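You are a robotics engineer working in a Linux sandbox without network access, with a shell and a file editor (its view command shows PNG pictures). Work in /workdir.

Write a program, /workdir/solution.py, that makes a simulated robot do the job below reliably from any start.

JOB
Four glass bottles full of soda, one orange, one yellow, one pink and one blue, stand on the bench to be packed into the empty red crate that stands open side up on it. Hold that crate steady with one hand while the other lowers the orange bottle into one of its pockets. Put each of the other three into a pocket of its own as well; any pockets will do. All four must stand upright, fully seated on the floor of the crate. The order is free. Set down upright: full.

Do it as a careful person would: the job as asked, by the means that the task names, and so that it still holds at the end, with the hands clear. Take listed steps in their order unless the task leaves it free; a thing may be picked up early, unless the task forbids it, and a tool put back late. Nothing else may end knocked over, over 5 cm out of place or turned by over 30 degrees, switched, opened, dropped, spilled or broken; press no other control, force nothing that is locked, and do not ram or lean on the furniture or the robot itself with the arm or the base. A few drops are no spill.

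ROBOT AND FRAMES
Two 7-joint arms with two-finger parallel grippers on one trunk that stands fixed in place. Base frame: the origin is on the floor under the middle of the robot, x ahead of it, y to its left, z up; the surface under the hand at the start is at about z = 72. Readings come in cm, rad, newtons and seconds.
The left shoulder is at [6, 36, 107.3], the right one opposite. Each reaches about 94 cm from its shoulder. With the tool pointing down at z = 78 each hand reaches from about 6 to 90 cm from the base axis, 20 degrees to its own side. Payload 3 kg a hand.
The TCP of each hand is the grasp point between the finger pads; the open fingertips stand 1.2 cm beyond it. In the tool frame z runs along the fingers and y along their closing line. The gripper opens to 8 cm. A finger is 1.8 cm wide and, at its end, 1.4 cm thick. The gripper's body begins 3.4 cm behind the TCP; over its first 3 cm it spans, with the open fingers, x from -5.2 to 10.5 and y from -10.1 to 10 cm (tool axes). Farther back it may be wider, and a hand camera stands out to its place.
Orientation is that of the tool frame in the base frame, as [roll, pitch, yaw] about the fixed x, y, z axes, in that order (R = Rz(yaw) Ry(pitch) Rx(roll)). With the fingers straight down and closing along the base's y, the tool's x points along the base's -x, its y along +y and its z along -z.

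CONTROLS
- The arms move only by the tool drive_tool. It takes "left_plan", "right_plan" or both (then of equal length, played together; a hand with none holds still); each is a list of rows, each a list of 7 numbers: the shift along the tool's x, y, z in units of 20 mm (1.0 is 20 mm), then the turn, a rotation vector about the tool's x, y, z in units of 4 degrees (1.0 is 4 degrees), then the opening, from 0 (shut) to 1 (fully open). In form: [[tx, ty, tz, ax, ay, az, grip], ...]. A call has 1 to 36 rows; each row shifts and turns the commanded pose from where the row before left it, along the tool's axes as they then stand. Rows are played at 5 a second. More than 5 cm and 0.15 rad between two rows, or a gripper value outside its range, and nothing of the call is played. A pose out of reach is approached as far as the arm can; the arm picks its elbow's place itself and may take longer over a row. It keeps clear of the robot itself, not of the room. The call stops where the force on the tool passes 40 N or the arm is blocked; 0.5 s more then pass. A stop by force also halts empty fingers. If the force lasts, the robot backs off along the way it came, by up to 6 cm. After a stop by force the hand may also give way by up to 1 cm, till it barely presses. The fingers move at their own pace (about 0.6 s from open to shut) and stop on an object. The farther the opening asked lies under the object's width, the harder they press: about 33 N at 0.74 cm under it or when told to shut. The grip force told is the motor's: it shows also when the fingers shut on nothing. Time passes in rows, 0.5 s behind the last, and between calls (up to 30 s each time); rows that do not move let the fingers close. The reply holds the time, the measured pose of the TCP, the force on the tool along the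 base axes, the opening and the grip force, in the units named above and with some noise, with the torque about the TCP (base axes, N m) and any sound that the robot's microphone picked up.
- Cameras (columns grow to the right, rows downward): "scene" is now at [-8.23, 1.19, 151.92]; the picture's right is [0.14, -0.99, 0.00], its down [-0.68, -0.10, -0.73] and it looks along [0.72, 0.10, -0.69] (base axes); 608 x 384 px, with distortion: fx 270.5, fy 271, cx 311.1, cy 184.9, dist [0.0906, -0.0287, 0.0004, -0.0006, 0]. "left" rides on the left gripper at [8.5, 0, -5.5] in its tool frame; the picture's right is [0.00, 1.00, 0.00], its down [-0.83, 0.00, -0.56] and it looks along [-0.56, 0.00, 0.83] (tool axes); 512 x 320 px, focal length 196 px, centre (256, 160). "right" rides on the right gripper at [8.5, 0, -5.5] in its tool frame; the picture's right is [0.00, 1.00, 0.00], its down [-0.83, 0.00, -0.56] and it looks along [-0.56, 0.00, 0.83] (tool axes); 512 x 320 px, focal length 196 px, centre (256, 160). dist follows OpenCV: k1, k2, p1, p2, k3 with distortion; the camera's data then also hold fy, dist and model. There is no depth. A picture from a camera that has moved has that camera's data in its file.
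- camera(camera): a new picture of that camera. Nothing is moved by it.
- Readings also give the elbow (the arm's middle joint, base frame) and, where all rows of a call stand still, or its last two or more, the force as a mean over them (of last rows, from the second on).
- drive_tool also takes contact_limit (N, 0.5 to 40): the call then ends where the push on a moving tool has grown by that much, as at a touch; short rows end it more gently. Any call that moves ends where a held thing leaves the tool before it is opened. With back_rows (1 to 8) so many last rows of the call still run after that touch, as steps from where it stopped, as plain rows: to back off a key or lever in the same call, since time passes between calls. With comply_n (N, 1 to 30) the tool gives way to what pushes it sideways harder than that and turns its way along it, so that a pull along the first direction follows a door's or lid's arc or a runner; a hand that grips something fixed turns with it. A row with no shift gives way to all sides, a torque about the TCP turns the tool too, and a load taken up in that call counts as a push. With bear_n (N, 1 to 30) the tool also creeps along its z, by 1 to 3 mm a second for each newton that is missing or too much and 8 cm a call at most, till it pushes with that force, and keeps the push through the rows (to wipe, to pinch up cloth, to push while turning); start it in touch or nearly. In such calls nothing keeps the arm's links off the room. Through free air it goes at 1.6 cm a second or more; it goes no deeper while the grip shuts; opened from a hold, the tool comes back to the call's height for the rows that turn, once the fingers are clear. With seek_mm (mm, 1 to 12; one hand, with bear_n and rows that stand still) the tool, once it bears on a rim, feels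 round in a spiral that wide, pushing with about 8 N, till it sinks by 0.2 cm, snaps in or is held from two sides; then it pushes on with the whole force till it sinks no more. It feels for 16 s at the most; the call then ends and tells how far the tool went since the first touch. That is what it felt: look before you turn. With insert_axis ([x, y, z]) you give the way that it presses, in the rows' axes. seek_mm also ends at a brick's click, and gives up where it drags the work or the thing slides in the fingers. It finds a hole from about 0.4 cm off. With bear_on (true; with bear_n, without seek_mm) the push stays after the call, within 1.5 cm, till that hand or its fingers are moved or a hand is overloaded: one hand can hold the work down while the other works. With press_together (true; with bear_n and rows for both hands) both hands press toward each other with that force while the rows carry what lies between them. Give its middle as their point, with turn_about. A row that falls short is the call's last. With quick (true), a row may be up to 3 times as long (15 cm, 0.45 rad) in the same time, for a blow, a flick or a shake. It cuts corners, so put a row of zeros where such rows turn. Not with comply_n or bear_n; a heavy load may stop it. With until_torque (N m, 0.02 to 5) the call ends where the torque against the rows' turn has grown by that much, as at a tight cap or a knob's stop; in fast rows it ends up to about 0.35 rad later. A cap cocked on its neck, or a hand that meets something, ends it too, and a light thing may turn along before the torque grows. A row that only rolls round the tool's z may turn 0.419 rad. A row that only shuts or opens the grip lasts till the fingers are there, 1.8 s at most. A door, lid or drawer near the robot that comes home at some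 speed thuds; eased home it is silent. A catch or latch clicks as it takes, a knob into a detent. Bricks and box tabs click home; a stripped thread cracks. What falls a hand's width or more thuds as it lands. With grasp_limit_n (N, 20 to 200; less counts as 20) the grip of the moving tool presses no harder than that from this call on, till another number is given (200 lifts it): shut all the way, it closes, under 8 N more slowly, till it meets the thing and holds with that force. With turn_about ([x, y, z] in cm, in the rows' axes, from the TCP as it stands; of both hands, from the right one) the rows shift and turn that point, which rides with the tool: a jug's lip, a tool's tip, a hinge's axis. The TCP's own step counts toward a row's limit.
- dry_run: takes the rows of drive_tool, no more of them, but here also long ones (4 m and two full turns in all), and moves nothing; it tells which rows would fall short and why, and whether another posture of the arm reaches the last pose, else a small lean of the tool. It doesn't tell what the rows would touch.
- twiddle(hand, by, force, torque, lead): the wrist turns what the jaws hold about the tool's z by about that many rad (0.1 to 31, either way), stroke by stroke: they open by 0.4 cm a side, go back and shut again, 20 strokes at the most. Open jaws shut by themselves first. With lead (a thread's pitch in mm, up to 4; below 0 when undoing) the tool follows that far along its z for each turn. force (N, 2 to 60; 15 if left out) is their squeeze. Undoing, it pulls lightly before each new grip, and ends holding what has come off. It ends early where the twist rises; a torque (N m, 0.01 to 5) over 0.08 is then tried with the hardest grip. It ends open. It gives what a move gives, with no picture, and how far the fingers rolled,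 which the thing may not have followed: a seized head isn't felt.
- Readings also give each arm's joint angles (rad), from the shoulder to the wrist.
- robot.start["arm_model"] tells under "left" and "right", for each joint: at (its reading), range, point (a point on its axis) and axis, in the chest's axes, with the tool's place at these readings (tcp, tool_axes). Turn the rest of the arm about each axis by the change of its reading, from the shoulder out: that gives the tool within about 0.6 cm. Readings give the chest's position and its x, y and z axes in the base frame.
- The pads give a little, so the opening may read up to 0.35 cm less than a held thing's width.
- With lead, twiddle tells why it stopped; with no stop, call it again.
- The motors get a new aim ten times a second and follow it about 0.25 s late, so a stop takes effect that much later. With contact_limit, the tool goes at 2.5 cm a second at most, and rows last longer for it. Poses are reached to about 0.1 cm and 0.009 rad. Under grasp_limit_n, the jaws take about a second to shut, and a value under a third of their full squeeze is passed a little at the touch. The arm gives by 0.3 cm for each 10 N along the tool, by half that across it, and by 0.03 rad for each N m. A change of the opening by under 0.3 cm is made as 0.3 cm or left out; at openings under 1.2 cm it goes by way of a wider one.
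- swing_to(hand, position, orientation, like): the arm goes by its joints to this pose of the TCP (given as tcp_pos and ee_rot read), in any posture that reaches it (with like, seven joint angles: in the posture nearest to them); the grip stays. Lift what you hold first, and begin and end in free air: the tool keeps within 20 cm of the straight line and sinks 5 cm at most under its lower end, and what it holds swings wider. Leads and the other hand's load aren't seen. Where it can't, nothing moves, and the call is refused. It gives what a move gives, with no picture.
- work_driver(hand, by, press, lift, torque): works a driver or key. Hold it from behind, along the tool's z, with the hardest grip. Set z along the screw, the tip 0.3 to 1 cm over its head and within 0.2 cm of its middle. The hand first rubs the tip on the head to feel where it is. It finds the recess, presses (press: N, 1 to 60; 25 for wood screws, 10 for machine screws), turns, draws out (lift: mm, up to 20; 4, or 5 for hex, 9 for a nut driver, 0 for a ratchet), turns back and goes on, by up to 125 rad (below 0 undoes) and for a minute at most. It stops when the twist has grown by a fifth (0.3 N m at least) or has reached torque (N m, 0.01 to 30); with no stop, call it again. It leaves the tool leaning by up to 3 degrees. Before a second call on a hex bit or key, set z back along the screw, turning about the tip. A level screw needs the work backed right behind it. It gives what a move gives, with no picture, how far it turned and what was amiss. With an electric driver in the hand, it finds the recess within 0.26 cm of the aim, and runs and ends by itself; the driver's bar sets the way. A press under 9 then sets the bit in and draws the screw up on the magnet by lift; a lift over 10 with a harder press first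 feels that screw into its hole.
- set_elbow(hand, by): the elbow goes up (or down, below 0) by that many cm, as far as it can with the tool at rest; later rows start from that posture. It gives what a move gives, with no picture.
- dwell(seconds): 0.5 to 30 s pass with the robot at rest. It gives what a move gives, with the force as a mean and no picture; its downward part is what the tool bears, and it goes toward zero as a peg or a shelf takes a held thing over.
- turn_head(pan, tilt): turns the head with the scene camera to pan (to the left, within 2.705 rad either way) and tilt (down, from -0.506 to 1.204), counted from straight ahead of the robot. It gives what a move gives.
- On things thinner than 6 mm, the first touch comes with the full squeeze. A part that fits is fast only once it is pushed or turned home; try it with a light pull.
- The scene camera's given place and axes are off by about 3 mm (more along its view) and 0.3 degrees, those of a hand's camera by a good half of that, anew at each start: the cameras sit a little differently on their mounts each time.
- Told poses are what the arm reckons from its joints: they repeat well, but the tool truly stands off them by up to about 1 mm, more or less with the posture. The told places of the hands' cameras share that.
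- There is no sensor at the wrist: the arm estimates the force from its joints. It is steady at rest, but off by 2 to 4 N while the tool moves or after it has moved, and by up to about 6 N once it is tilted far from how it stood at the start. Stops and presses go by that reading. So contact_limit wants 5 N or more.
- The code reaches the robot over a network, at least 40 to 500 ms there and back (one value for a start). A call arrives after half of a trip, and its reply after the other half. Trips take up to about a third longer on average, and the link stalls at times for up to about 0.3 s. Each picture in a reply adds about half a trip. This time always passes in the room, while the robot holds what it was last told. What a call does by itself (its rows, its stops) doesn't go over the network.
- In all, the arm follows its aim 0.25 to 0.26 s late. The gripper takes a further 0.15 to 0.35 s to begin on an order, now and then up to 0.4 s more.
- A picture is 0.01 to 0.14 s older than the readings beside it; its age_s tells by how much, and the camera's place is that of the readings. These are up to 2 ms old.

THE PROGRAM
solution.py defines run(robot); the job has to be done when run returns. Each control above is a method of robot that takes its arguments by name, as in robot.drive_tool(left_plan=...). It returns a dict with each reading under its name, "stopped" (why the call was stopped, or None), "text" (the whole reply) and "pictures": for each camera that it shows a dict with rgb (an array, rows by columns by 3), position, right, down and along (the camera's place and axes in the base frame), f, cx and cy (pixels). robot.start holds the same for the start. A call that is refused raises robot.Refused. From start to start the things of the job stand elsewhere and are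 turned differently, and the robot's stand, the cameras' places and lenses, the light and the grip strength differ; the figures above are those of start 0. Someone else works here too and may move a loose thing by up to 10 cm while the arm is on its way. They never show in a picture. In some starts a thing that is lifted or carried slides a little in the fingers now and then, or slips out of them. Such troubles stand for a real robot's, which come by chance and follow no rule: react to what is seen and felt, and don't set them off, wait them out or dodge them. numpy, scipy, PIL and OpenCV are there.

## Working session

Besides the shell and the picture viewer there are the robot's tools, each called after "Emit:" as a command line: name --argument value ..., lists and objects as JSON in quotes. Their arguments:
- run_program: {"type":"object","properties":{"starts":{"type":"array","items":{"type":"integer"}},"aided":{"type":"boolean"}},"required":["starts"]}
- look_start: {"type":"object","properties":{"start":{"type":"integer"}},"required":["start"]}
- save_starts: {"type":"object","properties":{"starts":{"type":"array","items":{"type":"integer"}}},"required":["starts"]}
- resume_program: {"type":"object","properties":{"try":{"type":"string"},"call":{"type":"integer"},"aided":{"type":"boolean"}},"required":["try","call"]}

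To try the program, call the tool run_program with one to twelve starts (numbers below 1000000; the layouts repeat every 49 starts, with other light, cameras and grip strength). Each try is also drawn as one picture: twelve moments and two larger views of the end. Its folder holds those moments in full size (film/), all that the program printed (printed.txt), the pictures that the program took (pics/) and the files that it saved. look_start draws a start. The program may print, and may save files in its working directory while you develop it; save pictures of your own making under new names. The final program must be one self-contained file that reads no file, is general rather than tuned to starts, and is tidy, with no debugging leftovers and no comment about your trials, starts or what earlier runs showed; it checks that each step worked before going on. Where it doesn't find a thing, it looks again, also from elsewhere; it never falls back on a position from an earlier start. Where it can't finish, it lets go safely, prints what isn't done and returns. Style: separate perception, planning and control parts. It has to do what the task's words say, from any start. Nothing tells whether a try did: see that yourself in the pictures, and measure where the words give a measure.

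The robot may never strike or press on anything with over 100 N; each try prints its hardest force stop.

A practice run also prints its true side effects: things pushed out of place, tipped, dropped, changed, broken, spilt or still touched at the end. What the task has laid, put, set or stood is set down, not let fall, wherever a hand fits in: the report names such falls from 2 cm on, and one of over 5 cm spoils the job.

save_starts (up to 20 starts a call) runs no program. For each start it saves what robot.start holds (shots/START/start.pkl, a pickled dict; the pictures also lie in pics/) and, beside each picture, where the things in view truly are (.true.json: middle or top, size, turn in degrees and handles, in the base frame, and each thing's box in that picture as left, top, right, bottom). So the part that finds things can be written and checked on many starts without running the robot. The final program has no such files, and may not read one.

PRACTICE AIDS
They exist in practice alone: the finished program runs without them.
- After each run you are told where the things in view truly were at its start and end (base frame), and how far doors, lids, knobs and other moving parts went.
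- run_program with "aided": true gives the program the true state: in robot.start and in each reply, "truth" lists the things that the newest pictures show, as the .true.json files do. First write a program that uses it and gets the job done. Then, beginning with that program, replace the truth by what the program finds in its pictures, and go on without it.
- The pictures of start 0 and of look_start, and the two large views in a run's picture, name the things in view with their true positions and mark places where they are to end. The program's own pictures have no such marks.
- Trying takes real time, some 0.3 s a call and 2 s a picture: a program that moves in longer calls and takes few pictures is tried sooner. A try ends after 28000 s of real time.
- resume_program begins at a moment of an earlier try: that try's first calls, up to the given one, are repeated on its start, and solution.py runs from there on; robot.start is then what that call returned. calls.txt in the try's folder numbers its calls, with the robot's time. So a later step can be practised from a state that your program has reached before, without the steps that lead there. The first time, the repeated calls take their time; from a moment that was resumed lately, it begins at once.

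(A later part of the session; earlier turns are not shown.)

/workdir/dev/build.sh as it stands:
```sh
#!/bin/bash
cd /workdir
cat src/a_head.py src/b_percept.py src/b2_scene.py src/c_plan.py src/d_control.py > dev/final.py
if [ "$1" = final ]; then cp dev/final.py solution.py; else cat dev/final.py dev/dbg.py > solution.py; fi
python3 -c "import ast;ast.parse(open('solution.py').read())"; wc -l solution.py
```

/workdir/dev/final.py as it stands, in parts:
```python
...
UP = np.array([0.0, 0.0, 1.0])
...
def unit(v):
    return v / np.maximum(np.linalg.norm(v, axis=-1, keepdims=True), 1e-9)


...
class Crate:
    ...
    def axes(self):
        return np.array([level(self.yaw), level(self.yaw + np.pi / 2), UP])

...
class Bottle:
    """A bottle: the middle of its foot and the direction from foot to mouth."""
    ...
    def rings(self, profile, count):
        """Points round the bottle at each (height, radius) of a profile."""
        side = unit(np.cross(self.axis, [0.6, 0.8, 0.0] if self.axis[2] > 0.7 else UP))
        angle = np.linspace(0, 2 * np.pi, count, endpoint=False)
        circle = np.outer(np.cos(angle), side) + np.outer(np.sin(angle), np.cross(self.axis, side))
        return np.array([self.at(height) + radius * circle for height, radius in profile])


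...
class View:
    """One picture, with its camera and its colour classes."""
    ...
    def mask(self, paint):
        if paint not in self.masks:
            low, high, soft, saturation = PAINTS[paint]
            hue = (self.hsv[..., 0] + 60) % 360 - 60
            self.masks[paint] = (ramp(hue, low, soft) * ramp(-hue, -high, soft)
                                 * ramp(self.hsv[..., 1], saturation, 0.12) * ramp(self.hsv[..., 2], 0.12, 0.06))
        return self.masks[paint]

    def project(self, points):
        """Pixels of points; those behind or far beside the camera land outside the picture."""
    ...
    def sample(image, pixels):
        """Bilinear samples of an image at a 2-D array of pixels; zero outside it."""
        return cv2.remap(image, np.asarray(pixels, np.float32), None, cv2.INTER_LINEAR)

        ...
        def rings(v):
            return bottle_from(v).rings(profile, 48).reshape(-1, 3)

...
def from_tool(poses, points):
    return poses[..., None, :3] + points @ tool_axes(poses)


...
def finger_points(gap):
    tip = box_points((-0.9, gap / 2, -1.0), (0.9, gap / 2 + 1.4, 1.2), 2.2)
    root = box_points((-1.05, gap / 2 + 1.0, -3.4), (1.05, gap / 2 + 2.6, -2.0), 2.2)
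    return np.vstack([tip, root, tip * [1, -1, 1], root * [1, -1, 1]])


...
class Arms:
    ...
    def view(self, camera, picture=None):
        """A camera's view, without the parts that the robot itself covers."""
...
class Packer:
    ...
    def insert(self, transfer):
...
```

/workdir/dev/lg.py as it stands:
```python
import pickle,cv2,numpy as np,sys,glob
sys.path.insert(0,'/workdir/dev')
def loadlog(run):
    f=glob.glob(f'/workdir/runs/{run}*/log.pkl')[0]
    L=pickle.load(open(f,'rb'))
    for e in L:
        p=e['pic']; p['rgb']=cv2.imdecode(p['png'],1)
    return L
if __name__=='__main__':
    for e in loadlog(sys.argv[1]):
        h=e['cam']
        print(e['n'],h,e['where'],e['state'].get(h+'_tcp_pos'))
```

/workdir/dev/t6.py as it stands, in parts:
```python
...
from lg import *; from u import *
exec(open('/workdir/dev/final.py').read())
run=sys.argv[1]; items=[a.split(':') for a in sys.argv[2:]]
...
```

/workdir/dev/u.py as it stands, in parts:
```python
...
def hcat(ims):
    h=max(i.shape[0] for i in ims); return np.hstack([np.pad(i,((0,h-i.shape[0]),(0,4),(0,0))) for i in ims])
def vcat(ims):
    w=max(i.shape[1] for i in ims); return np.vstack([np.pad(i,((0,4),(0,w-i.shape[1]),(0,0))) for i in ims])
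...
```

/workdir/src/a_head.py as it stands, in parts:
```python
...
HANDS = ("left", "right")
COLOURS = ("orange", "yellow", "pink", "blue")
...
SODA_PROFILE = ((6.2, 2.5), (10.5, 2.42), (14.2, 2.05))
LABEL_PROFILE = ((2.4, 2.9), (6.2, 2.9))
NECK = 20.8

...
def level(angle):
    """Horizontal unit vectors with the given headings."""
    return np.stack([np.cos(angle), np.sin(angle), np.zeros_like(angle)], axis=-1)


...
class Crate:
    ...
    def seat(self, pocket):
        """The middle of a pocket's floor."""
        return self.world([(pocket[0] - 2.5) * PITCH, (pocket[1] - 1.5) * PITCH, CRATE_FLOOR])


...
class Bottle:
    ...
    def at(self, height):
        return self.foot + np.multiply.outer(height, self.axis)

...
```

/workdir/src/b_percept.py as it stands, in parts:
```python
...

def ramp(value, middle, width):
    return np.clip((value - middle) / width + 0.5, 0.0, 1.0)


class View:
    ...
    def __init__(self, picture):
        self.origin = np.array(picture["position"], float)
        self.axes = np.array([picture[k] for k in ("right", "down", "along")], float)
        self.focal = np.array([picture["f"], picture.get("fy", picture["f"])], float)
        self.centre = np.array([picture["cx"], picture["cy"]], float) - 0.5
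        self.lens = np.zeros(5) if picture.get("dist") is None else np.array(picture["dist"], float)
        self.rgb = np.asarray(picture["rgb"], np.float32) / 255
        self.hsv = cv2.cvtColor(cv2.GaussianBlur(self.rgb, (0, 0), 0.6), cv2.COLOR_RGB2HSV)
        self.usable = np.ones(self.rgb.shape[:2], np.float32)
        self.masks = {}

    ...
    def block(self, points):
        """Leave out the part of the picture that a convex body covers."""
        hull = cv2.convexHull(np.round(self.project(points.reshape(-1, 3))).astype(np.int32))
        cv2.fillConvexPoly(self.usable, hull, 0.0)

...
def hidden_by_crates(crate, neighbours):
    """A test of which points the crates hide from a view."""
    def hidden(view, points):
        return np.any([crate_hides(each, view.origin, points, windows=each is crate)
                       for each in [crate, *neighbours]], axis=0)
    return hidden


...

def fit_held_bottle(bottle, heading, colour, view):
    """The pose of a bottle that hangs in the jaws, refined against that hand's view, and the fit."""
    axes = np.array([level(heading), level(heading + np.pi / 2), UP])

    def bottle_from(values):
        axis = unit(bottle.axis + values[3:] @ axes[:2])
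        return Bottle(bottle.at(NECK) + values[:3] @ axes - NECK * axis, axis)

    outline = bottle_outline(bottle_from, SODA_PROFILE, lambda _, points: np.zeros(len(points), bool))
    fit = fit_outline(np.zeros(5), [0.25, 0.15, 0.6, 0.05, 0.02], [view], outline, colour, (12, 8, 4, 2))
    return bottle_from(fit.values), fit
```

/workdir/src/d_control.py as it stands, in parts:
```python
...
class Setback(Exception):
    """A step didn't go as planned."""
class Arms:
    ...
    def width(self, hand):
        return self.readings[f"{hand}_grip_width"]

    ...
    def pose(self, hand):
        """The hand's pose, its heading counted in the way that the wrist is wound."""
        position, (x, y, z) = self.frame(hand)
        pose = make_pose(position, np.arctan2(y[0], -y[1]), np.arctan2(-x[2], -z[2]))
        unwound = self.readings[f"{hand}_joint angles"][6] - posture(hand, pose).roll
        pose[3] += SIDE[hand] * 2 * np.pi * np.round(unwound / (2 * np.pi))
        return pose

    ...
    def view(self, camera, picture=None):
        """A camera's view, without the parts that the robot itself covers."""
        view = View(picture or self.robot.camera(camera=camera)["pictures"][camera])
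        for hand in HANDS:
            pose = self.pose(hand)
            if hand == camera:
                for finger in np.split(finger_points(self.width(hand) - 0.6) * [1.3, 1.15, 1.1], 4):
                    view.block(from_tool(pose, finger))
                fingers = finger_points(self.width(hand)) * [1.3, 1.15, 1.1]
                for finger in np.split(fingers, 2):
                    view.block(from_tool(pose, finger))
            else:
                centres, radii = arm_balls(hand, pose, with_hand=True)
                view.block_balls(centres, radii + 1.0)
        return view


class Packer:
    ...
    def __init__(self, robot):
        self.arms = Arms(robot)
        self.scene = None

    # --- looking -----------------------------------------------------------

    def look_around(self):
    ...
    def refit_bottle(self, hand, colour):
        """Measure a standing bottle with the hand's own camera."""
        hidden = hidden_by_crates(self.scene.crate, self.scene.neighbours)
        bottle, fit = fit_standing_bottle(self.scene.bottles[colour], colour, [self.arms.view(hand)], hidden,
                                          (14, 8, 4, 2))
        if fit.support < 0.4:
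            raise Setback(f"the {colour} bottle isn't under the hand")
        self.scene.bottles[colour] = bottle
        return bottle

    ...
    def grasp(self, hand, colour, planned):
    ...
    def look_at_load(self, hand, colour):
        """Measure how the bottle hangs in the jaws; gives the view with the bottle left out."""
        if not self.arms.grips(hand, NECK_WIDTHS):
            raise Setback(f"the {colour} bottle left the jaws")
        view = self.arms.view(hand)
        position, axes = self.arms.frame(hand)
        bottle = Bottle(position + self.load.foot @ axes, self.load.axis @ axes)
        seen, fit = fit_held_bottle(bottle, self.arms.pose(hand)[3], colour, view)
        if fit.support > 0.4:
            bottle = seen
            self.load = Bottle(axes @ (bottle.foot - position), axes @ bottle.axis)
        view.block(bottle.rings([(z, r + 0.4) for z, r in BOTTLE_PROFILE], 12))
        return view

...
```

View /workdir/v/a.png

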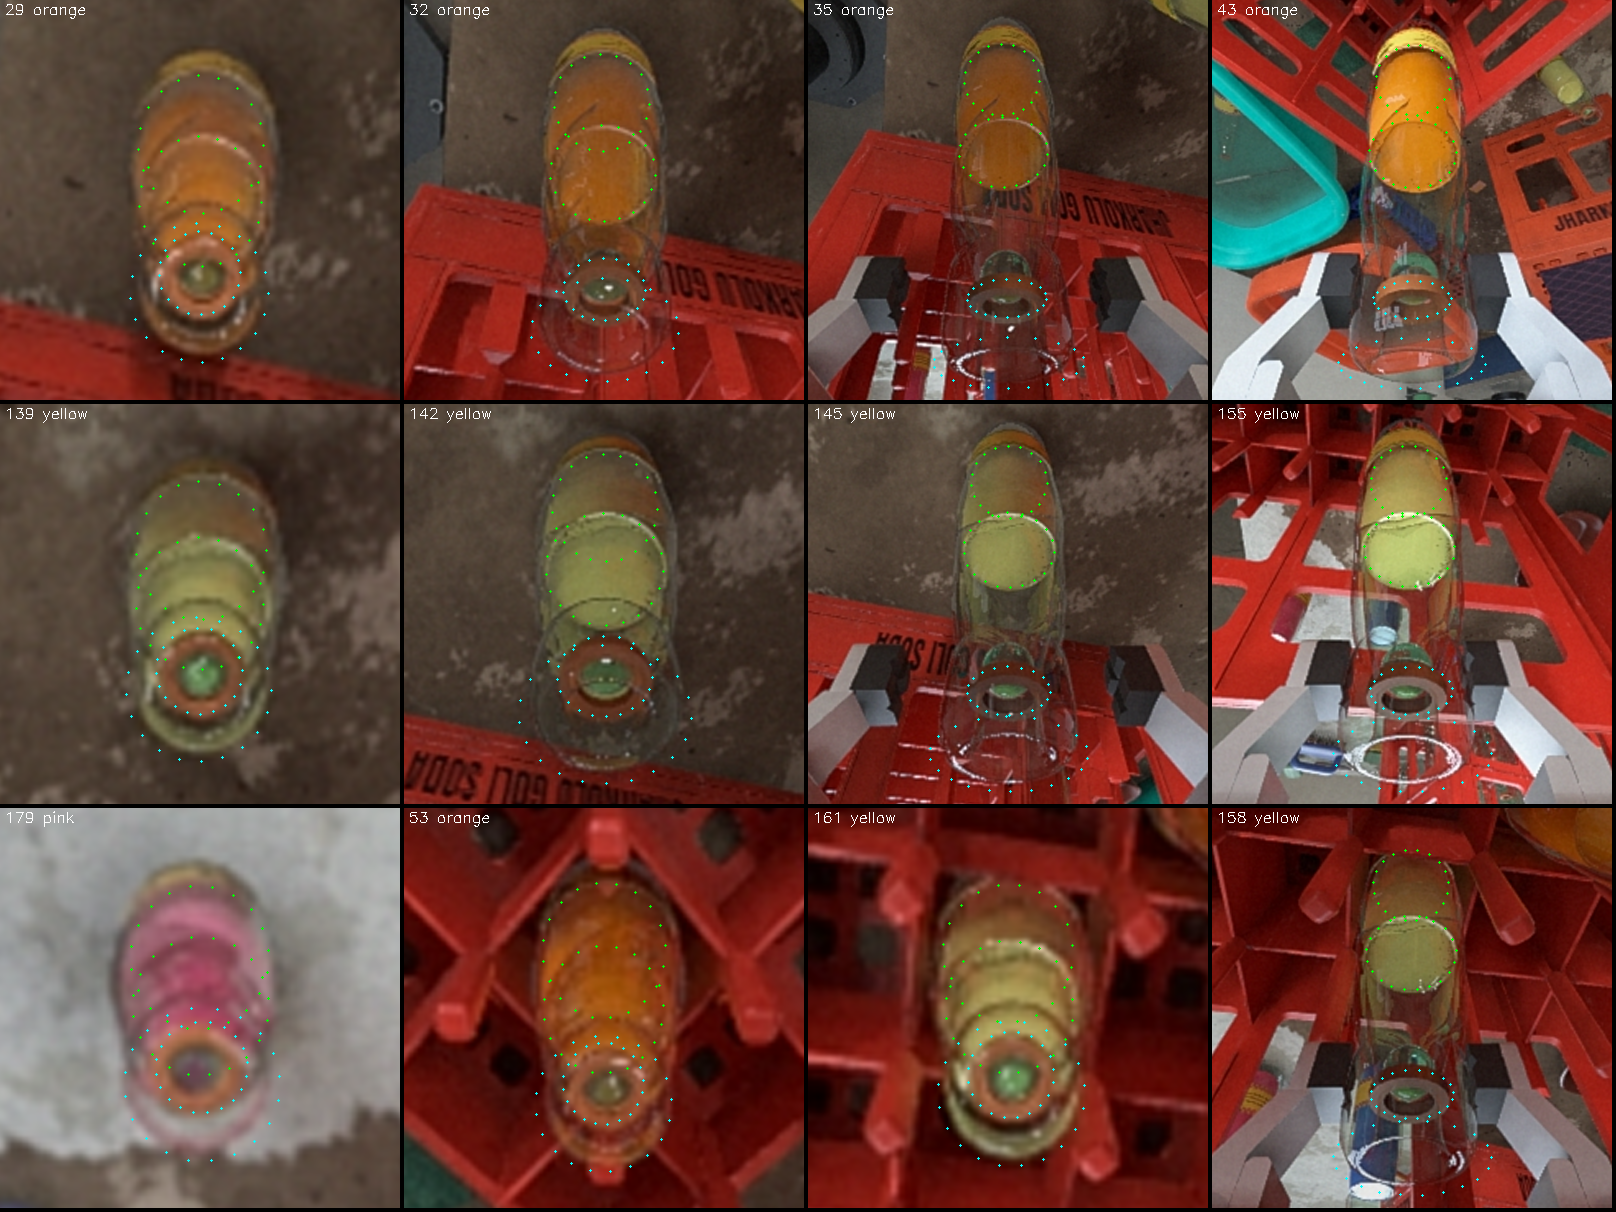

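```bash
cd /workdir && cat > dev/t7.py <<'EOF'
import sys; sys.path.insert(0,'/workdir/dev')
from lg import *; from u import *
exec(open('/workdir/dev/final.py').read())
run=sys.argv[1]; items=[a.split(':') for a in sys.argv[2:]]
L={e['n']:e for e in loadlog(run)}
tiles=[]
for n,c in items:
    e=L[int(n)]; v=View(e['pic']); t=e['truth'][c]
    b=Bottle(np.array(t['centre'])-11.4*UP)
    px=v.project(b.rings(((18,1.9),(22.8,1.9)),16).reshape(-1,3))
    lo,hi=px.min(0),px.max(0); m=(lo+hi)/2; r=max((hi-lo).max()/2+2,15)
    S=400/(2*r)
    M=np.array([[S,0,200-S*m[0]],[0,S,200-S*m[1]]])
    im=cv2.warpAffine(e['pic']['rgb'][:,:,::-1].copy(),M,(400,400),flags=cv2.INTER_CUBIC)
    im=cv2.convertScaleAbs(im,alpha=1.5)
    for prof,col in ((((21.3,1.15),(21.3,0.65)),(0,255,0)),(((20.8,1.15),(22.8,1.6)),(255,255,0))):
        for ring in b.rings(prof,20):
            for q in v.project(ring): cv2.circle(im,tuple(np.round(M@[*q,1]).astype(int)),1,col,-1)
    cv2.putText(im,f'{n} {c}',(4,14),0,0.5,(255,255,255),1)
    tiles.append(im)
cv2.imwrite('/workdir/v/a.png',vcat([hcat(tiles[i:i+4]) for i in range(0,len(tiles),4)]))
EOF
python3 dev/t7.py 006 32:orange 35:orange 142:yellow 145:yellow 77:yellow 43:orange 155:yellow 149:yellow
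```

```text
(no output)
```

View /workdir/v/a.png

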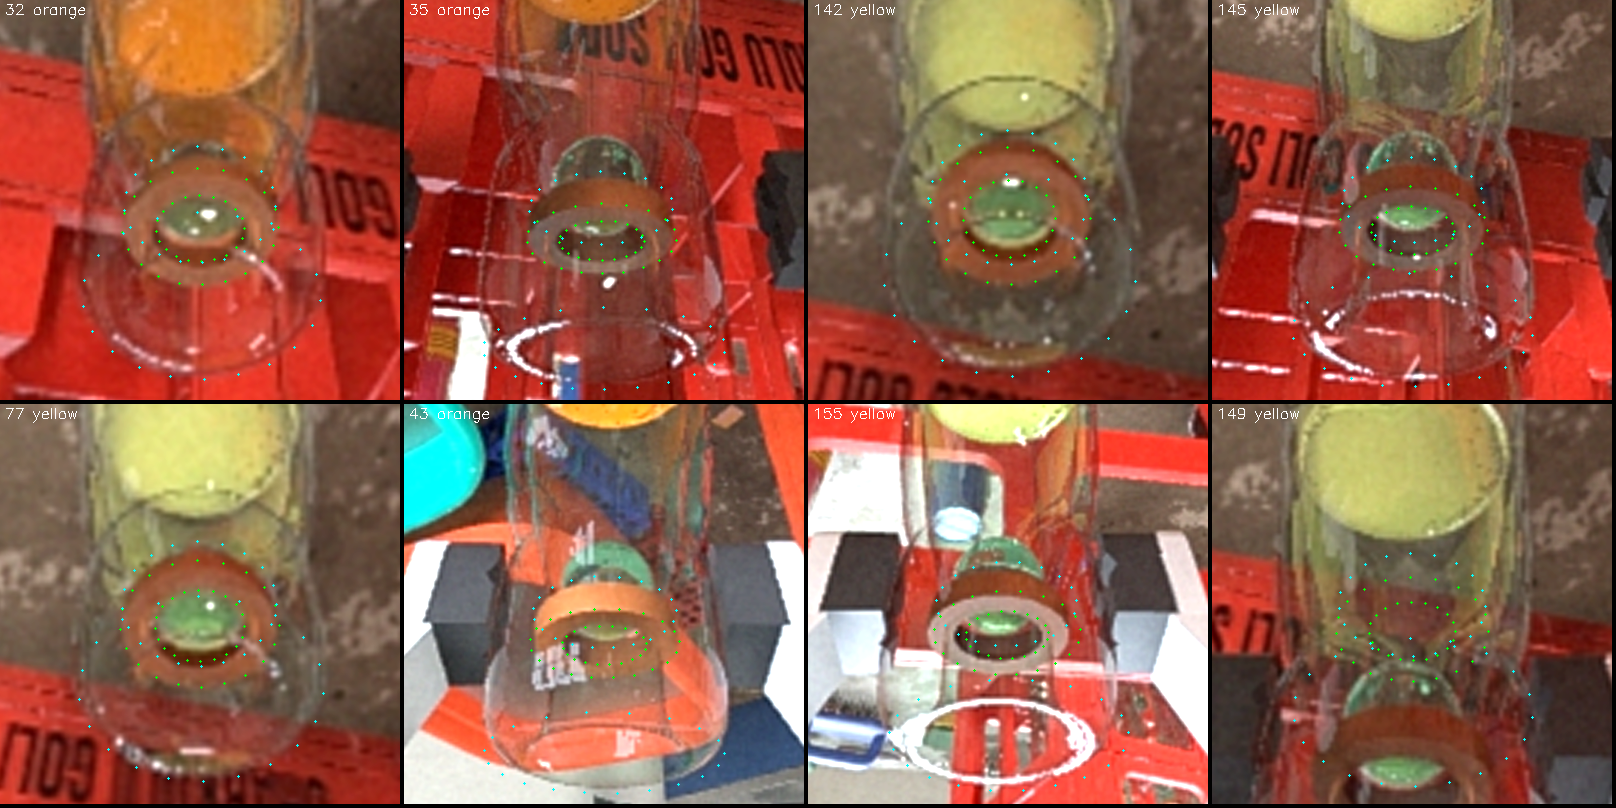

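```bash
cd /workdir && cat > dev/close.py <<'EOF'
def structure(view):
    if not hasattr(view,'_st'):
        tone=cv2.GaussianBlur(np.log(view.rgb+0.12),(0,0),0.8)
        gx,gy=cv2.Sobel(tone,-1,1,0,scale=1/8),cv2.Sobel(tone,-1,0,1,scale=1/8)
        view._st=np.stack([(gx*gx).sum(2),(gx*gy).sum(2),(gy*gy).sum(2)],-1)
    return view._st
def circle_pixels(view,centres,axes,radius,arc):
    side=unit(np.cross(axes,view.origin-centres))[:,None]; toward=np.cross(side,axes[:,None])
    angle=np.linspace(-arc,arc,int(9*arc)+1)[:,None]
    return view.project(centres[:,None]+radius*(np.cos(angle)*toward+np.sin(angle)*side))
def edge_evidence(view,px):
    t=unit(np.gradient(px,axis=1)); J=view.sample(structure(view),px)
    along=np.maximum(J[...,0]*t[...,0]**2+2*J[...,1]*t[...,0]*t[...,1]+J[...,2]*t[...,1]**2,0)
    across=np.maximum(J[...,0]+J[...,2]-along,0)
    return np.tanh((np.sqrt(across)-np.sqrt(along))/0.12).mean(1)
MARKS=((14.2,2.05,np.pi,1.0),(21.3,1.13,np.pi,0.4),(21.3,0.7,np.pi,0.4),(20.75,1.13,1.3,0.3),(6.2,2.9,1.1,0.3))
def marks(view,feet,axes,colour,MARKS=MARKS):
    s=[w*edge_evidence(view,circle_pixels(view,feet+h*axes,axes,r,arc)) for h,r,arc,w in MARKS]
    s.append(0.5*view.sample(view.mask(colour),circle_pixels(view,feet+14.2*axes,axes,1.7,np.pi)).mean(1))
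    return np.array(s)
EOF
cat > dev/t8.py <<'EOF'
import sys; sys.path.insert(0,'/workdir/dev')
from lg import *; from u import *
exec(open('/workdir/dev/final.py').read()); exec(open('/workdir/dev/close.py').read())
np.set_printoptions(precision=2,suppress=True,linewidth=200)
run=sys.argv[1]; items=[a.split(':') for a in sys.argv[2:]]
L={e['n']:e for e in loadlog(run)}
tiles=[]
for n,c in items:
    e=L[int(n)]; v=View(e['pic']); t=e['truth'][c]
    b=Bottle(np.array(t['centre'])-11.4*UP)
    g=np.arange(-2,2.01,0.05); d=np.stack(np.meshgrid(g,g,[0],indexing='ij'),-1).reshape(-1,3)
    s=marks(v,b.foot+d,np.tile(UP,(len(d),1)),c)
    tot=s.sum(0); k=tot.argmax()
    far=np.linalg.norm(d-d[k],axis=1)>0.5
    print(n,c,'best',d[k,:2],'score %.2f second %.2f'%(tot[k],tot[far].max()),s[:,k],'each',[d[x.argmax(),:2] for x in s[:5]])
EOF
export OMP_NUM_THREADS=1 OPENBLAS_NUM_THREADS=1
python3 dev/t8.py 006 29:orange 32:orange 35:orange 139:yellow 142:yellow 145:yellow 77:yellow 100:yellow 179:pink 53:orange 161:yellow 43:orange 155:yellow 158:yellow | sed 's/array//g'
```

```text
29 orange best [0.05 0.1 ] score 1.39 second 1.07 [0.33 0.21 0.26 0.04 0.19 0.35] each [([ 0.55, -1.8 ]), ([-0.2, -0.4]), ([ 0.1 , -0.05]), ([ 0.2 , -0.65]), ([0.1, 0.4])]
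32 orange best [ 0.1  -0.15] score 1.60 second 1.18 [0.52 0.15 0.17 0.09 0.17 0.48] each [([ 0.15, -0.15]), ([ 0.05, -0.05]), ([ 0.  , -0.05]), ([ 0.15, -0.45]), ([-0.1,  0.5])]
35 orange best [-0.05 -0.1 ] score 1.64 second 1.10 [ 0.56  0.21  0.23 -0.    0.14  0.5 ] each [([ 0.1 , -0.15]), ([-0.05,  0.  ]), ([0., 0.]), ([ 0.25, -0.95]), ([-0.1,  0.6])]
139 yellow best [0.2 0.1] score 1.49 second 1.22 [0.25 0.25 0.24 0.16 0.23 0.37] each [([ 0.7, -2. ]), ([0.05, 0.05]), ([0.1, 0.1]), ([ 0.15, -0.1 ]), ([0.25, 0.05])]
142 yellow best [ 0.05 -0.1 ] score 1.74 second 1.18 [0.43 0.19 0.18 0.22 0.22 0.5 ] each [([0.2, 0. ]), ([0.  , 0.05]), ([-0.05,  0.3 ]), ([ 0.05, -0.15]), ([ 0.1, -0.1])]
145 yellow best [-0.05 -0.05] score 1.69 second 1.20 [0.6  0.21 0.23 0.02 0.13 0.49] each [([ 0.15, -0.1 ]), ([ 0.  , -0.05]), ([-0.05,  0.  ]), ([ 0.25, -0.8 ]), ([-0.15,  0.5 ])]
77 yellow best [ 0.05 -0.15] score 1.77 second 1.29 [0.52 0.12 0.22 0.24 0.18 0.49] each [([ 0.15, -0.05]), ([-0.05,  0.1 ]), ([ 0. , -0.1]), ([ 0.05, -0.15]), ([ 0.15, -0.15])]
100 yellow best [ 0.05 -0.15] score 1.74 second 1.19 [0.46 0.19 0.18 0.22 0.2  0.49] each [([0.2, 0. ]), ([ 0.05, -0.1 ]), ([-0.05,  0.3 ]), ([ 0.05, -0.15]), ([ 0.1, -0.1])]
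179 pink best [ 0.1 -0.2] score 1.18 second 1.00 [0.21 0.21 0.29 0.11 0.13 0.23] each [([0.65, 1.05]), ([-0.05,  0.15]), ([ 0.1, -0.2]), ([0.4 , 0.25]), ([-0.25, -0.35])]
53 orange best [ 0.15 -0.15] score 1.15 second 1.05 [0.17 0.25 0.12 0.17 0.21 0.24] each [([1.35, 1.65]), ([-0.05,  0.25]), ([ 1.35, -2.  ]), ([ 0.2 , -0.05]), ([0.1, 0.3])]
161 yellow best [-0.1   0.15] score 1.29 second 1.11 [0.39 0.2  0.24 0.16 0.17 0.13] each [([ 0.45, -2.  ]), ([-0.3,  0.1]), ([0.  , 0.05]), ([0. , 0.5]), ([-0.05, -1.6 ])]
43 orange best [0.1  0.45] score 1.63 second 1.21 [0.61 0.06 0.12 0.08 0.27 0.5 ] each [([0.05, 0.3 ]), ([1.75, 1.6 ]), ([-0.8, -0.9]), ([0.7 , 0.75]), ([0.25, 0.45])]
155 yellow best [-0.15 -0.05] score 2.01 second 1.50 [0.63 0.32 0.36 0.05 0.17 0.48] each [([ 0.05, -0.2 ]), ([-0.15,  0.  ]), ([-0.15, -0.1 ]), ([-0.05, -0.85]), ([-0.05,  0.6 ])]
158 yellow best [-0.1  0. ] score 1.70 second 1.23 [0.55 0.3  0.33 0.01 0.06 0.44] each [([ 0.15, -0.15]), ([-0.1 ,  0.05]), ([-0.1,  0. ]), ([ 0.05, -0.75]), ([ 0.2 , -0.65])]
```

```bash
cd /workdir && python3 - <<'EOF'
import re
p='src/b_percept.py'; s=open(p).read()
i=s.index('def fit_held_bottle')
s=s[:i]+'''def circle_pixels(view, centres, axes, radius, arc):
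    """Pixels along circles, each as far as the angle arc to either side of its point nearest the camera."""
    side = unit(np.cross(axes, view.origin - centres))[:, None]
    angle = np.linspace(-arc, arc, int(9 * arc) + 1)[:, None]
    return view.project(centres[:, None] + radius * (np.cos(angle) * np.cross(side, axes[:, None]) + np.sin(angle) * side))


def edge_evidence(view, curves):
    """For many curves of pixels: how clearly the picture has an edge along each, from -1 to 1."""
    u, v = np.moveaxis(unit(np.gradient(curves, axis=1)), -1, 0)
    uu, uv, vv = np.moveaxis(view.sample(view.structure, curves), -1, 0)
    along = np.maximum(uu * u * u + 2 * uv * u * v + vv * v * v, 0)
    return np.tanh((np.sqrt(np.maximum(uu + vv - along, 0)) - np.sqrt(along)) / 0.12).mean(axis=1)


def mark_evidence(view, feet, axes, colour):
    """For many guessed bottles: how well a close view shows their soda's surface, stopper ring and label."""
    soda = view.sample(view.mask(colour), circle_pixels(view, feet + SODA_PROFILE[-1][0] * axes, axes, 1.7, np.pi))
    return 0.5 * soda.mean(axis=1) + sum(weight * edge_evidence(view, circle_pixels(view, feet + z * axes, axes, r, arc))
                                         for z, r, arc, weight in BOTTLE_MARKS)


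def best_on_grid(score, limits, steps):
    """The values with the best score within limits, by a grid that is refined twice, and that score."""
    best, limits, steps = np.zeros(len(steps)), np.array(limits, float), np.array(steps, float)
    for _ in range(3):
        grid = np.meshgrid(*[np.arange(low, high + 1e-6, step) for (low, high), step in zip(limits, steps)])
        trials = best + np.stack(grid, axis=-1).reshape(-1, len(steps))
        scores = np.concatenate([score(trials[first:first + 4000]) for first in range(0, len(trials), 4000)])
        best, limits, steps = trials[np.argmax(scores)], np.outer(steps, [-1, 1]), steps / 2
    return best, float(scores.max())


def measure_standing_bottle(bottle, colour, view):
    """A standing bottle's place from a close view, and the evidence for it."""
    def score(shifts):
        return mark_evidence(view, bottle.foot + shifts @ np.eye(2, 3), np.tile(UP, (len(shifts), 1)), colour)

    shift, evidence = best_on_grid(score, [(-2.0, 2.0)] * 2, [0.1, 0.1])
    return Bottle(bottle.foot + shift @ np.eye(2, 3)), evidence


def measure_held_bottle(position, heading, colour, view):
    """How a bottle hangs in the jaws at a position, from that hand's view, and the evidence for it."""
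    frame = np.array([level(heading), level(heading + np.pi / 2), UP])

    def bottles(values):
        axes = unit(UP + values[:, 3:] @ frame[:2])
        return position + values[:, :3] @ frame - NECK * axes, axes

    def score(values):
        return mark_evidence(view, *bottles(values), colour) - np.square(values / HANG_SPREAD).sum(axis=1)

    values, evidence = best_on_grid(score, [(-0.6, 0.6), (-0.1, 0.1), (-2.1, 0.9), (-0.3, 0.3), (0.0, 0.0)],
                                    [0.15, 0.1, 0.15, 0.02, 0.012])
    (foot,), (axis,) = bottles(values[None])
    return Bottle(foot, axis), evidence


'''
s=s.replace('''        self.usable = np.ones(self.rgb.shape[:2], np.float32)
''','''        tone = cv2.GaussianBlur(np.log(self.rgb + 0.12), (0, 0), 0.8)
        du, dv = cv2.Sobel(tone, -1, 1, 0, scale=1 / 8), cv2.Sobel(tone, -1, 0, 1, scale=1 / 8)
        self.structure = np.stack([du * du, du * dv, dv * dv], axis=-1).sum(axis=2)
        self.usable = np.ones(self.rgb.shape[:2], np.float32)
''')
s=s.replace('''def ramp(value''','''# How far a held bottle's shift and slant may be off before that counts against it.
HANG_SPREAD = np.array([2.0, 0.8, 8.0, 1.0, 0.1])


def ramp(value''',1).replace('}\n\n\n# How far','}\n# How far')
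open(p,'w').write(s)
p='src/a_head.py'; s=open(p).read()
s=s.replace('''LABEL_PROFILE = ((2.4, 2.9), (6.2, 2.9))
''','''# Circles that show sharply from near by: height, radius, the arc seen to each side, weight.
BOTTLE_MARKS = ((14.2, 2.05, np.pi, 1.0), (21.3, 1.13, np.pi, 0.4), (21.3, 0.7, np.pi, 0.4),
                (20.75, 1.13, 1.3, 0.2), (6.2, 2.9, 1.1, 0.3))
''')
open(p,'w').write(s)
p='src/d_control.py'; s=open(p).read()
a=s.index('        hidden = hidden_by_crates(self.scene.crate, self.scene.neighbours)\n        bottle, fit = fit_standing'); b=s.index('            raise Setback(f"the {colour} bottle isn\'t under')
s=s[:a]+'''        bottle, evidence = measure_standing_bottle(self.scene.bottles[colour], colour, self.arms.view(hand))
        if evidence < 0.9:
'''+s[b:]
s=s.replace('''        seen, fit = fit_held_bottle(bottle, self.arms.pose(hand)[3], colour, view)
        if fit.support > 0.4:''','''        seen, evidence = measure_held_bottle(position, self.arms.pose(hand)[3], colour, view)
        if evidence > 1.1:''')
s=s.replace('''                for finger in np.split(finger_points(self.width(hand) - 0.6) * [1.3, 1.15, 1.1], 4):
                    view.block(from_tool(pose, finger))
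''','')
s=s.replace('''        self.scene = None

    # --- looking''','''        self.scene = None
        self.load = None

    # --- looking''')
open(p,'w').write(s)
EOF
cat > dev/dbg.py <<'EOF'


# ---- development wrapper ----
import pickle as _pk, time as _tm, traceback as _tb, builtins as _bi
np.set_printoptions(precision=2,suppress=True,linewidth=220)
_NAMES={'spare crate':'crate','full orange soda':'orange','full lemon soda':'yellow','full rose soda':'pink','full blueberry soda':'blue'}
_OUT=[]
def _say(*a): _OUT.append(' '.join(map(str,a)))
def print(*a): _say('**',*a); _bi.print(*a)
class _Proxy:
    def __init__(s,r):
        s._r=r; s.start=r.start; s.Refused=r.Refused; s.log=[]; s.truth={}; s.n=0; s.last=r.start; s.where=''; s.fresh=set()
        s._t(r.start)
        for c,p in r.start.get('pictures',{}).items(): s._pic(c,p)
    def _t(s,o):
        s.fresh=set()
        for t in o.get('truth',[]) or []:
            if t['name'] in _NAMES:
                c=_NAMES[t['name']]; old=s.truth.get(c); s.truth[c]=t; s.fresh.add(c)
                if old and (np.linalg.norm(np.subtract(old['centre'],t['centre']))>0.25 or old.get('tilt')!=t.get('tilt') or (c=='crate' and old['yaw']!=t['yaw'])):
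                    r=o if 'left_tcp_pos' in o else s.last; rel=''
                    for h in HANDS:
                        d=Rotation.from_euler('xyz',r[h+'_ee_rot']).as_matrix().T@np.subtract(t['centre'],r[h+'_tcp_pos'])
                        if np.linalg.norm(d)<16 and r[h+'_grip_width']<4.4 and c!='crate': rel=f'in {h} {d}'
                    _say(f"      T {c} {t['centre']} tilt {t.get('tilt')} yaw {t['yaw']}",rel or f"MOVED from {old['centre']}")
    def _pic(s,c,p):
        p=dict(p); p['png']=cv2.imencode('.png',p.pop('rgb'))[1]
        s.log.append(dict(n=s.n,cam=c,pic=p,truth=dict(s.truth),fresh=set(s.fresh),where=s.where,state={k:v for k,v in s.last.items() if k not in('pictures','truth','text')}))
    def __getattr__(s,name):
        def f(**k):
            o=getattr(s._r,name)(**k); s.n+=1
            st=[x.name for x in _tb.extract_stack()[:-1] if not x.name.startswith(('_','<')) and x.name not in('f','g','run','play','pack_all','view')]
            s.where='/'.join(st[-4:])
            if name not in('dry_run','camera'):
                s.last=o; h='left' if 'left_plan' in k or k.get('hand')=='left' else 'right'
                extra={a:b for a,b in o.items() if 'sound' in a or 'heard' in a or a in('microphone',)}
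                _say(f"  #{s.n} t{o['t']} {s.where} {h[0]} n{len(k.get(h+'_plan',[]))} {o[h+'_tcp_pos']} F{o[h+'_contact_force']} w{o[h+'_grip_width']} q7 {o[h+'_joint angles'][6]}",(o['stopped'] or '')[:110],extra or '')
            s._t(o)
            if name=='camera': s._pic(k['camera'],o['pictures'][k['camera']])
            return o
        return f
_P=None
def _wrap(name,show):
    if name not in globals(): return
    fn=globals()[name]
    def g(*a,**k):
        t=_tm.process_time(); o=fn(*a,**k); m=show(a,o)
        if m: _say(f'   >{_P.n} {name} {m} [{_tm.process_time()-t:.1f}s]')
        return o
    globals()[name]=g
def _berr(c,b):
    t=_P.truth.get(c)
    return '' if not t else f" err {b.at(11.4)-t['centre']} ttilt {t['tilt']}"+('' if c in _P.fresh else ' (stale)')
def _cerr(c):
    t=_P.truth.get('crate')
    return '' if not t else f" err {np.array([c.x,c.y])-t['centre'][:2]} {(np.degrees(c.yaw)-t['yaw']+90)%180-90:.1f}"
def _caller(): return _tb.extract_stack()[-4].name
_wrap('fit_crate',lambda a,o: _caller()!='find_crates' and f"{o[0].x:.2f} {o[0].y:.2f} {np.degrees(o[0].yaw):.1f} sup {o[1].support:.2f} sp {o[1].spread[:2]}"+_cerr(o[0]))
_wrap('measure_standing_bottle',lambda a,o: f"{a[1]} {o[0].foot} ev {o[1]:.2f}"+_berr(a[1],o[0]))
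_wrap('find_bottle',lambda a,o: f"{a[0]} {o and o.foot} {o and o.axis}"+(_berr(a[0],o) if o else ''))
_wrap('measure_held_bottle',lambda a,o: f"{a[2]} d {o[0].at(NECK)-a[0]} tilt {np.degrees(o[0].tilt):.1f} ev {o[1]:.2f}"+_berr(a[2],o[0]))
_wrap('find_crates',lambda a,o: str([c and (round(float(c.x),1),round(float(c.y),1),round(float(np.degrees(c.yaw)),1)) for c in [o[0],*o[1]]]))
_wrap('plan_packing',lambda a,o: ' '.join(f"|{t.colour} {t.hand} c{t.cost:.1f} {t.pocket} h{np.degrees(t.grasp[3]):.0f}>{np.degrees(t.seat[3]):.0f} l{np.degrees(t.grasp[4]):.0f}" for t in o) or 'none')
_run=run
def run(robot):
    global _P
    _P=_Proxy(robot)
    try: _run(_P)
    except Exception:
        _say(_tb.format_exc()); raise
    finally:
        _pk.dump(_P.log,open('log.pkl','wb')); open('dbg.txt','w').write('\n'.join(_OUT)+'\n')
EOF
dev/build.sh
cat > dev/t9.py <<'EOF'
import sys,time; sys.path.insert(0,'/workdir/dev')
from lg import *; from u import *
exec(open('/workdir/dev/final.py').read())
np.set_printoptions(precision=2,suppress=True,linewidth=200)
for e in loadlog(sys.argv[1]):
    if 'look_at_load' not in e['where']: continue
    h=e['cam']; st=e['state']; pos=np.array(st[h+'_tcp_pos']); x,y,z=Rm(st[h+'_ee_rot']).T
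    c=min(COLOURS,key=lambda c:np.linalg.norm(pos-9.4*UP-e['truth'][c]['centre'])); t=e['truth'][c]
    t0=time.time(); b,ev=measure_held_bottle(pos,np.arctan2(y[0],-y[1]),c,View(e['pic']))
    print(e['n'],c,'neck',b.at(NECK)-pos,'tilt %.1f'%np.degrees(b.tilt),'ev %.2f'%ev,'err',b.at(11.4)-t['centre'],t['tilt'],'%.1fs'%(time.time()-t0))
EOF
export OMP_NUM_THREADS=1 OPENBLAS_NUM_THREADS=1; python3 dev/t9.py 006
```

```text
1258 solution.py
39 orange neck [ 0.02 -0.15 -0.19] tilt 0.6 ev 1.84 err [ 0.1  -0.3  -0.14] 0 2.1s
41 orange neck [-0.01 -0.24 -0.22] tilt 0.3 ev 2.07 err [ 0.09 -0.39 -0.17] 1 1.9s
43 orange neck [-0.14 -0.07 -0.04] tilt 2.0 ev 1.68 err [0.1  0.31 0.14] 0 1.6s
45 orange neck [-0.2  -0.07  0.11] tilt 1.8 ev 1.61 err [0.05 0.23 0.15] 0 1.5s
50 orange neck [-0.08  0.13 -0.08] tilt 1.6 ev 1.32 err [ 0.02  0.26 -0.08] 1 0.9s
149 yellow neck [-0.07  0.06 -0.04] tilt 1.1 ev 1.64 err [ 0.03 -0.18  2.47] 0 0.9s
151 yellow neck [-0.01 -0.16 -0.11] tilt 0.8 ev 1.96 err [ 0.03 -0.31 -0.09] 1 0.9s
153 yellow neck [-0.01 -0.11 -0.15] tilt 0.9 ev 1.97 err [ 0.04 -0.32 -0.12] 1 0.9s
155 yellow neck [-0.07 -0.01 -0.11] tilt 0.6 ev 2.12 err [-0.06 -0.28 -0.1 ] 1 1.2s
158 yellow neck [-0.09 -0.05 -0.15] tilt 0.9 ev 1.86 err [-0.02 -0.35 -0.15] 0 1.0s
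```

```bash
cd /workdir && ls runs && wc -l src/*.py solution.py && grep -n "measure_" src/*.py
```

```text
004_start0
005_start0
006_start0
   111 src/a_head.py
    63 src/b2_scene.py
   372 src/b_percept.py
   320 src/c_plan.py
   320 src/d_control.py
  1258 solution.py
  2444 total
src/b_percept.py:347:def measure_standing_bottle(bottle, colour, view):
src/b_percept.py:356:def measure_held_bottle(position, heading, colour, view):
src/d_control.py:161:        bottle, evidence = measure_standing_bottle(self.scene.bottles[colour], colour, self.arms.view(hand))
src/d_control.py:223:        seen, evidence = measure_held_bottle(position, self.arms.pose(hand)[3], colour, view)
```

Emit:
run_program --starts '[1,2,3,4,5,6]' --aided true

```text
start 1: the program crashed; ended at 1 s after 1 calls; force stops 0; side effects: none; picture: runs/007_start1/film.png
truly, at the start (base frame, cm): spare crate middle [69.0, -2.0, 89.5], turned -90.0 degrees; full orange soda middle [55.8, 24.4, 83.4], turned -172.0 degrees; full lemon soda middle [62.3, 40.7, 83.4], turned -93.0 degrees; full rose soda middle [53.7, -30.5, 83.4], turned 109.0 degrees; full blueberry soda middle [86.0, -32.1, 83.4], turned -173.0 degrees
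truly, at the end (base frame, cm): spare crate middle [69.0, -2.0, 89.5], turned -90.0 degrees; full orange soda middle [55.8, 24.4, 83.4], turned -172.0 degrees; full lemon soda middle [62.3, 40.7, 83.4], turned -93.0 degrees; full rose soda middle [53.7, -30.5, 83.4], turned 109.0 degrees; full blueberry soda middle [86.0, -32.1, 83.4], turned -173.0 degrees
Traceback (most recent call last):
  File "solution.py", line 1254, in run
    try: _run(_P)
         ~~~~^^^^
  File "solution.py", line 1186, in run
    Packer(robot).pack_all()
    ~~~~~~~~~~~~~~~~~~~~~~^^
  File "solution.py", line 1164, in pack_all
    self.survey([self.arms.view(camera, picture) for camera, picture in self.arms.readings["pictures"].items()])
    ~~~~~~~~~~~^^^^^^^^^^^^^^^^^^^^^^^^^^^^^^^^^^^^^^^^^^^^^^^^^^^^^^^^^^^^^^^^^^^^^^^^^^^^^^^^^^^^^^^^^^^^^^^^^
  File "solution.py", line 1004, in survey
    self.go_to_lookout(hand, index)
    ~~~~~~~~~~~~~~~~~~^^^^^^^^^^^^^
  File "solution.py", line 997, in go_to_lookout
    self.arms.follow(hand, self.arms.straight(hand, make_pose([x, y * SIDE[hand], z], np.pi, -0.12)))
    ~~~~~~~~~~~~~~~~^^^^^^^^^^^^^^^^^^^^^^^^^^^^^^^^^^^^^^^^^^^^^^^^^^^^^^^^^^^^^^^^^^^^^^^^^^^^^^^^^
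  File "solution.py", line 938, in follow
    stopped = self.play(hand, self.rows_through(hand, self.spaced(hand, path, step, eased=True)))
  File "solution.py", line 908, in play
    self.readings = self.robot.drive_tool(**{f"{hand}_plan": rows[first:first + 36]}, **options)
                    ~~~~~~~~~~~~~~~~~~~~~^^^^^^^^^^^^^^^^^^^^^^^^^^^^^^^^^^^^^^^^^^^^^^^^^^^^^^^
  File "solution.py", line 1217, in f
    o=getattr(s._r,name)(**k); s.n+=1
Refused: 1.00125 is not a number from 0 to 1

start 2: the program ran to its end; ended at 323 s after 149 calls; force stops 0; side effects: none; picture: runs/007_start2/film.png
truly, at the start (base frame, cm): spare crate middle [58.3, 9.5, 89.5], turned -3.0 degrees; full orange soda middle [64.0, 43.0, 83.4], turned -110.0 degrees; full lemon soda middle [64.0, 33.0, 83.4], turned -90.0 degrees; full rose soda middle [45.3, -26.9, 83.4], turned -49.0 degrees; full blueberry soda middle [64.0, -28.0, 83.4], turned -90.0 degrees
truly, at the end (base frame, cm): spare crate middle [58.3, 9.5, 89.5], turned -3.0 degrees; full orange soda middle [48.4, 13.7, 84.2], turned -94.0 degrees; full lemon soda middle [54.8, 6.5, 84.2], turned -79.0 degrees; full rose soda middle [61.8, 12.9, 84.2], turned -45.0 degrees; full blueberry soda middle [55.4, 13.4, 84.2], turned -93.0 degrees
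truly, parts that move: marble slides from 0 (shut) to 53 (open) mm: 53 at the start, 53 to 53 on the way, 53 at the end
The orange bottle stands in pocket (1, 2).
The yellow bottle stands in pocket (2, 1).
The pink bottle stands in pocket (3, 2).
The blue bottle stands in pocket (2, 2).

start 3: the program ran to its end; ended at 337 s after 162 calls; force stops 0; side effects: none; picture: runs/007_start3/film.png
truly, at the start (base frame, cm): spare crate middle [63.3, 0.0, 89.5], turned -178.0 degrees; full orange soda middle [60.6, 30.4, 83.4], turned -159.0 degrees; full lemon soda middle [75.5, 29.8, 83.4], turned 177.0 degrees; full rose soda middle [65.5, -21.1, 83.4], turned -7.0 degrees; full blueberry soda middle [82.6, -24.0, 83.4], turned -73.0 degrees
truly, at the end (base frame, cm): spare crate middle [63.4, 0.0, 89.5], turned -178.0 degrees; full orange soda middle [73.4, 3.6, 84.2], turned -158.0 degrees; full lemon soda middle [59.7, -3.6, 84.2], turned 172.0 degrees; full rose soda middle [53.1, 2.8, 84.2], turned 39.0 degrees; full blueberry soda middle [59.9, 3.0, 84.2], turned -74.0 degrees
truly, parts that move: marble slides from 0 (shut) to 53 (open) mm: 53 at the start, 53 to 53 on the way, 53 at the end
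Setback: the orange bottle isn't under the hand.
The yellow bottle stands in pocket (2, 1).
The pink bottle stands in pocket (1, 2).
The blue bottle stands in pocket (2, 2).

start 4: the program ran to its end; ended at 318 s after 154 calls; force stops 0; side effects: none; picture: runs/007_start4/film.png
truly, at the start (base frame, cm): spare crate middle [64.0, -2.0, 89.5], turned -90.0 degrees; full orange soda middle [43.1, 24.8, 83.4], turned 14.0 degrees; full lemon soda middle [60.0, 31.5, 83.4], turned 12.0 degrees; full rose soda middle [48.0, -33.0, 83.4], turned -90.0 degrees; full blueberry soda middle [62.0, -45.6, 83.4], turned 135.0 degrees
truly, at the end (base frame, cm): spare crate middle [63.9, -2.0, 89.5], turned -90.0 degrees; full orange soda middle [67.1, 1.3, 84.2], turned 14.0 degrees; full lemon soda middle [67.0, -5.9, 84.2], turned 25.0 degrees; full rose soda middle [60.1, 1.4, 84.2], turned -99.0 degrees; full blueberry soda middle [60.4, -5.4, 84.2], turned 150.0 degrees
truly, parts that move: marble slides from 0 (shut) to 53 (open) mm: 53 at the start, 53 to 53 on the way, 53 at the end
The orange bottle stands in pocket (2, 2).
The yellow bottle stands in pocket (3, 2).
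The pink bottle stands in pocket (2, 1).
The blue bottle stands in pocket (3, 1).

start 5: the program ran to its end; ended at 297 s after 147 calls; force stops 0; side effects: none; picture: runs/007_start5/film.png
truly, at the start (base frame, cm): spare crate middle [52.7, 4.1, 89.5], turned 12.0 degrees; full orange soda middle [53.3, 42.8, 83.4], turned -49.0 degrees; full lemon soda middle [59.0, 33.0, 83.4], turned -90.0 degrees; full rose soda middle [56.1, -36.6, 83.4], turned -89.0 degrees; full blueberry soda middle [53.7, -20.9, 83.4], turned 79.0 degrees
truly, at the end (base frame, cm): spare crate middle [52.7, 4.1, 89.5], turned 12.0 degrees; full orange soda middle [62.2, 9.4, 84.2], turned -52.0 degrees; full lemon soda middle [49.7, 0.1, 84.2], turned -112.0 degrees; full rose soda middle [55.1, 7.9, 84.2], turned -88.0 degrees; full blueberry soda middle [48.5, 6.4, 84.2], turned 75.0 degrees
truly, parts that move: marble slides from 0 (shut) to 53 (open) mm: 53 at the start, 53 to 53 on the way, 53 at the end
The orange bottle stands in pocket (4, 2).
The yellow bottle stands in pocket (2, 1).
The pink bottle stands in pocket (3, 2).
The blue bottle stands in pocket (2, 2).

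start 6: the program crashed; ended at 0 s after 1 calls; force stops 0; side effects: none; picture: runs/007_start6/film.png
truly, at the start (base frame, cm): spare crate middle [55.6, -5.8, 89.5], turned -10.0 degrees; full orange soda middle [53.4, 36.7, 83.4], turned -96.0 degrees; full lemon soda middle [84.1, 40.1, 83.4], turned -107.0 degrees; full rose soda middle [43.2, -33.0, 83.4], turned -179.0 degrees; full blueberry soda middle [57.8, -43.5, 83.4], turned -117.0 degrees
truly, at the end (base frame, cm): spare crate middle [55.6, -5.8, 89.5], turned -10.0 degrees; full orange soda middle [53.4, 36.7, 83.4], turned -96.0 degrees; full lemon soda middle [84.1, 40.1, 83.4], turned -107.0 degrees; full rose soda middle [43.2, -33.0, 83.4], turned -179.0 degrees; full blueberry soda middle [57.8, -43.5, 83.4], turned -117.0 degrees
Traceback (most recent call last):
  File "solution.py", line 1254, in run
    try: _run(_P)
         ~~~~^^^^
  File "solution.py", line 1186, in run
    Packer(robot).pack_all()
    ~~~~~~~~~~~~~~~~~~~~~~^^
  File "solution.py", line 1164, in pack_all
    self.survey([self.arms.view(camera, picture) for camera, picture in self.arms.readings["pictures"].items()])
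    ~~~~~~~~~~~^^^^^^^^^^^^^^^^^^^^^^^^^^^^^^^^^^^^^^^^^^^^^^^^^^^^^^^^^^^^^^^^^^^^^^^^^^^^^^^^^^^^^^^^^^^^^^^^^
  File "solution.py", line 1004, in survey
    self.go_to_lookout(hand, index)
    ~~~~~~~~~~~~~~~~~~^^^^^^^^^^^^^
  File "solution.py", line 997, in go_to_lookout
    self.arms.follow(hand, self.arms.straight(hand, make_pose([x, y * SIDE[hand], z], np.pi, -0.12)))
    ~~~~~~~~~~~~~~~~^^^^^^^^^^^^^^^^^^^^^^^^^^^^^^^^^^^^^^^^^^^^^^^^^^^^^^^^^^^^^^^^^^^^^^^^^^^^^^^^^
  File "solution.py", line 938, in follow
    stopped = self.play(hand, self.rows_through(hand, self.spaced(hand, path, step, eased=True)))
  File "solution.py", line 908, in play
    self.readings = self.robot.drive_tool(**{f"{hand}_plan": rows[first:first + 36]}, **options)
                    ~~~~~~~~~~~~~~~~~~~~~^^^^^^^^^^^^^^^^^^^^^^^^^^^^^^^^^^^^^^^^^^^^^^^^^^^^^^^
  File "solution.py", line 1217, in f
    o=getattr(s._r,name)(**k); s.n+=1
Refused: 1.00125 is not a number from 0 to 1
```

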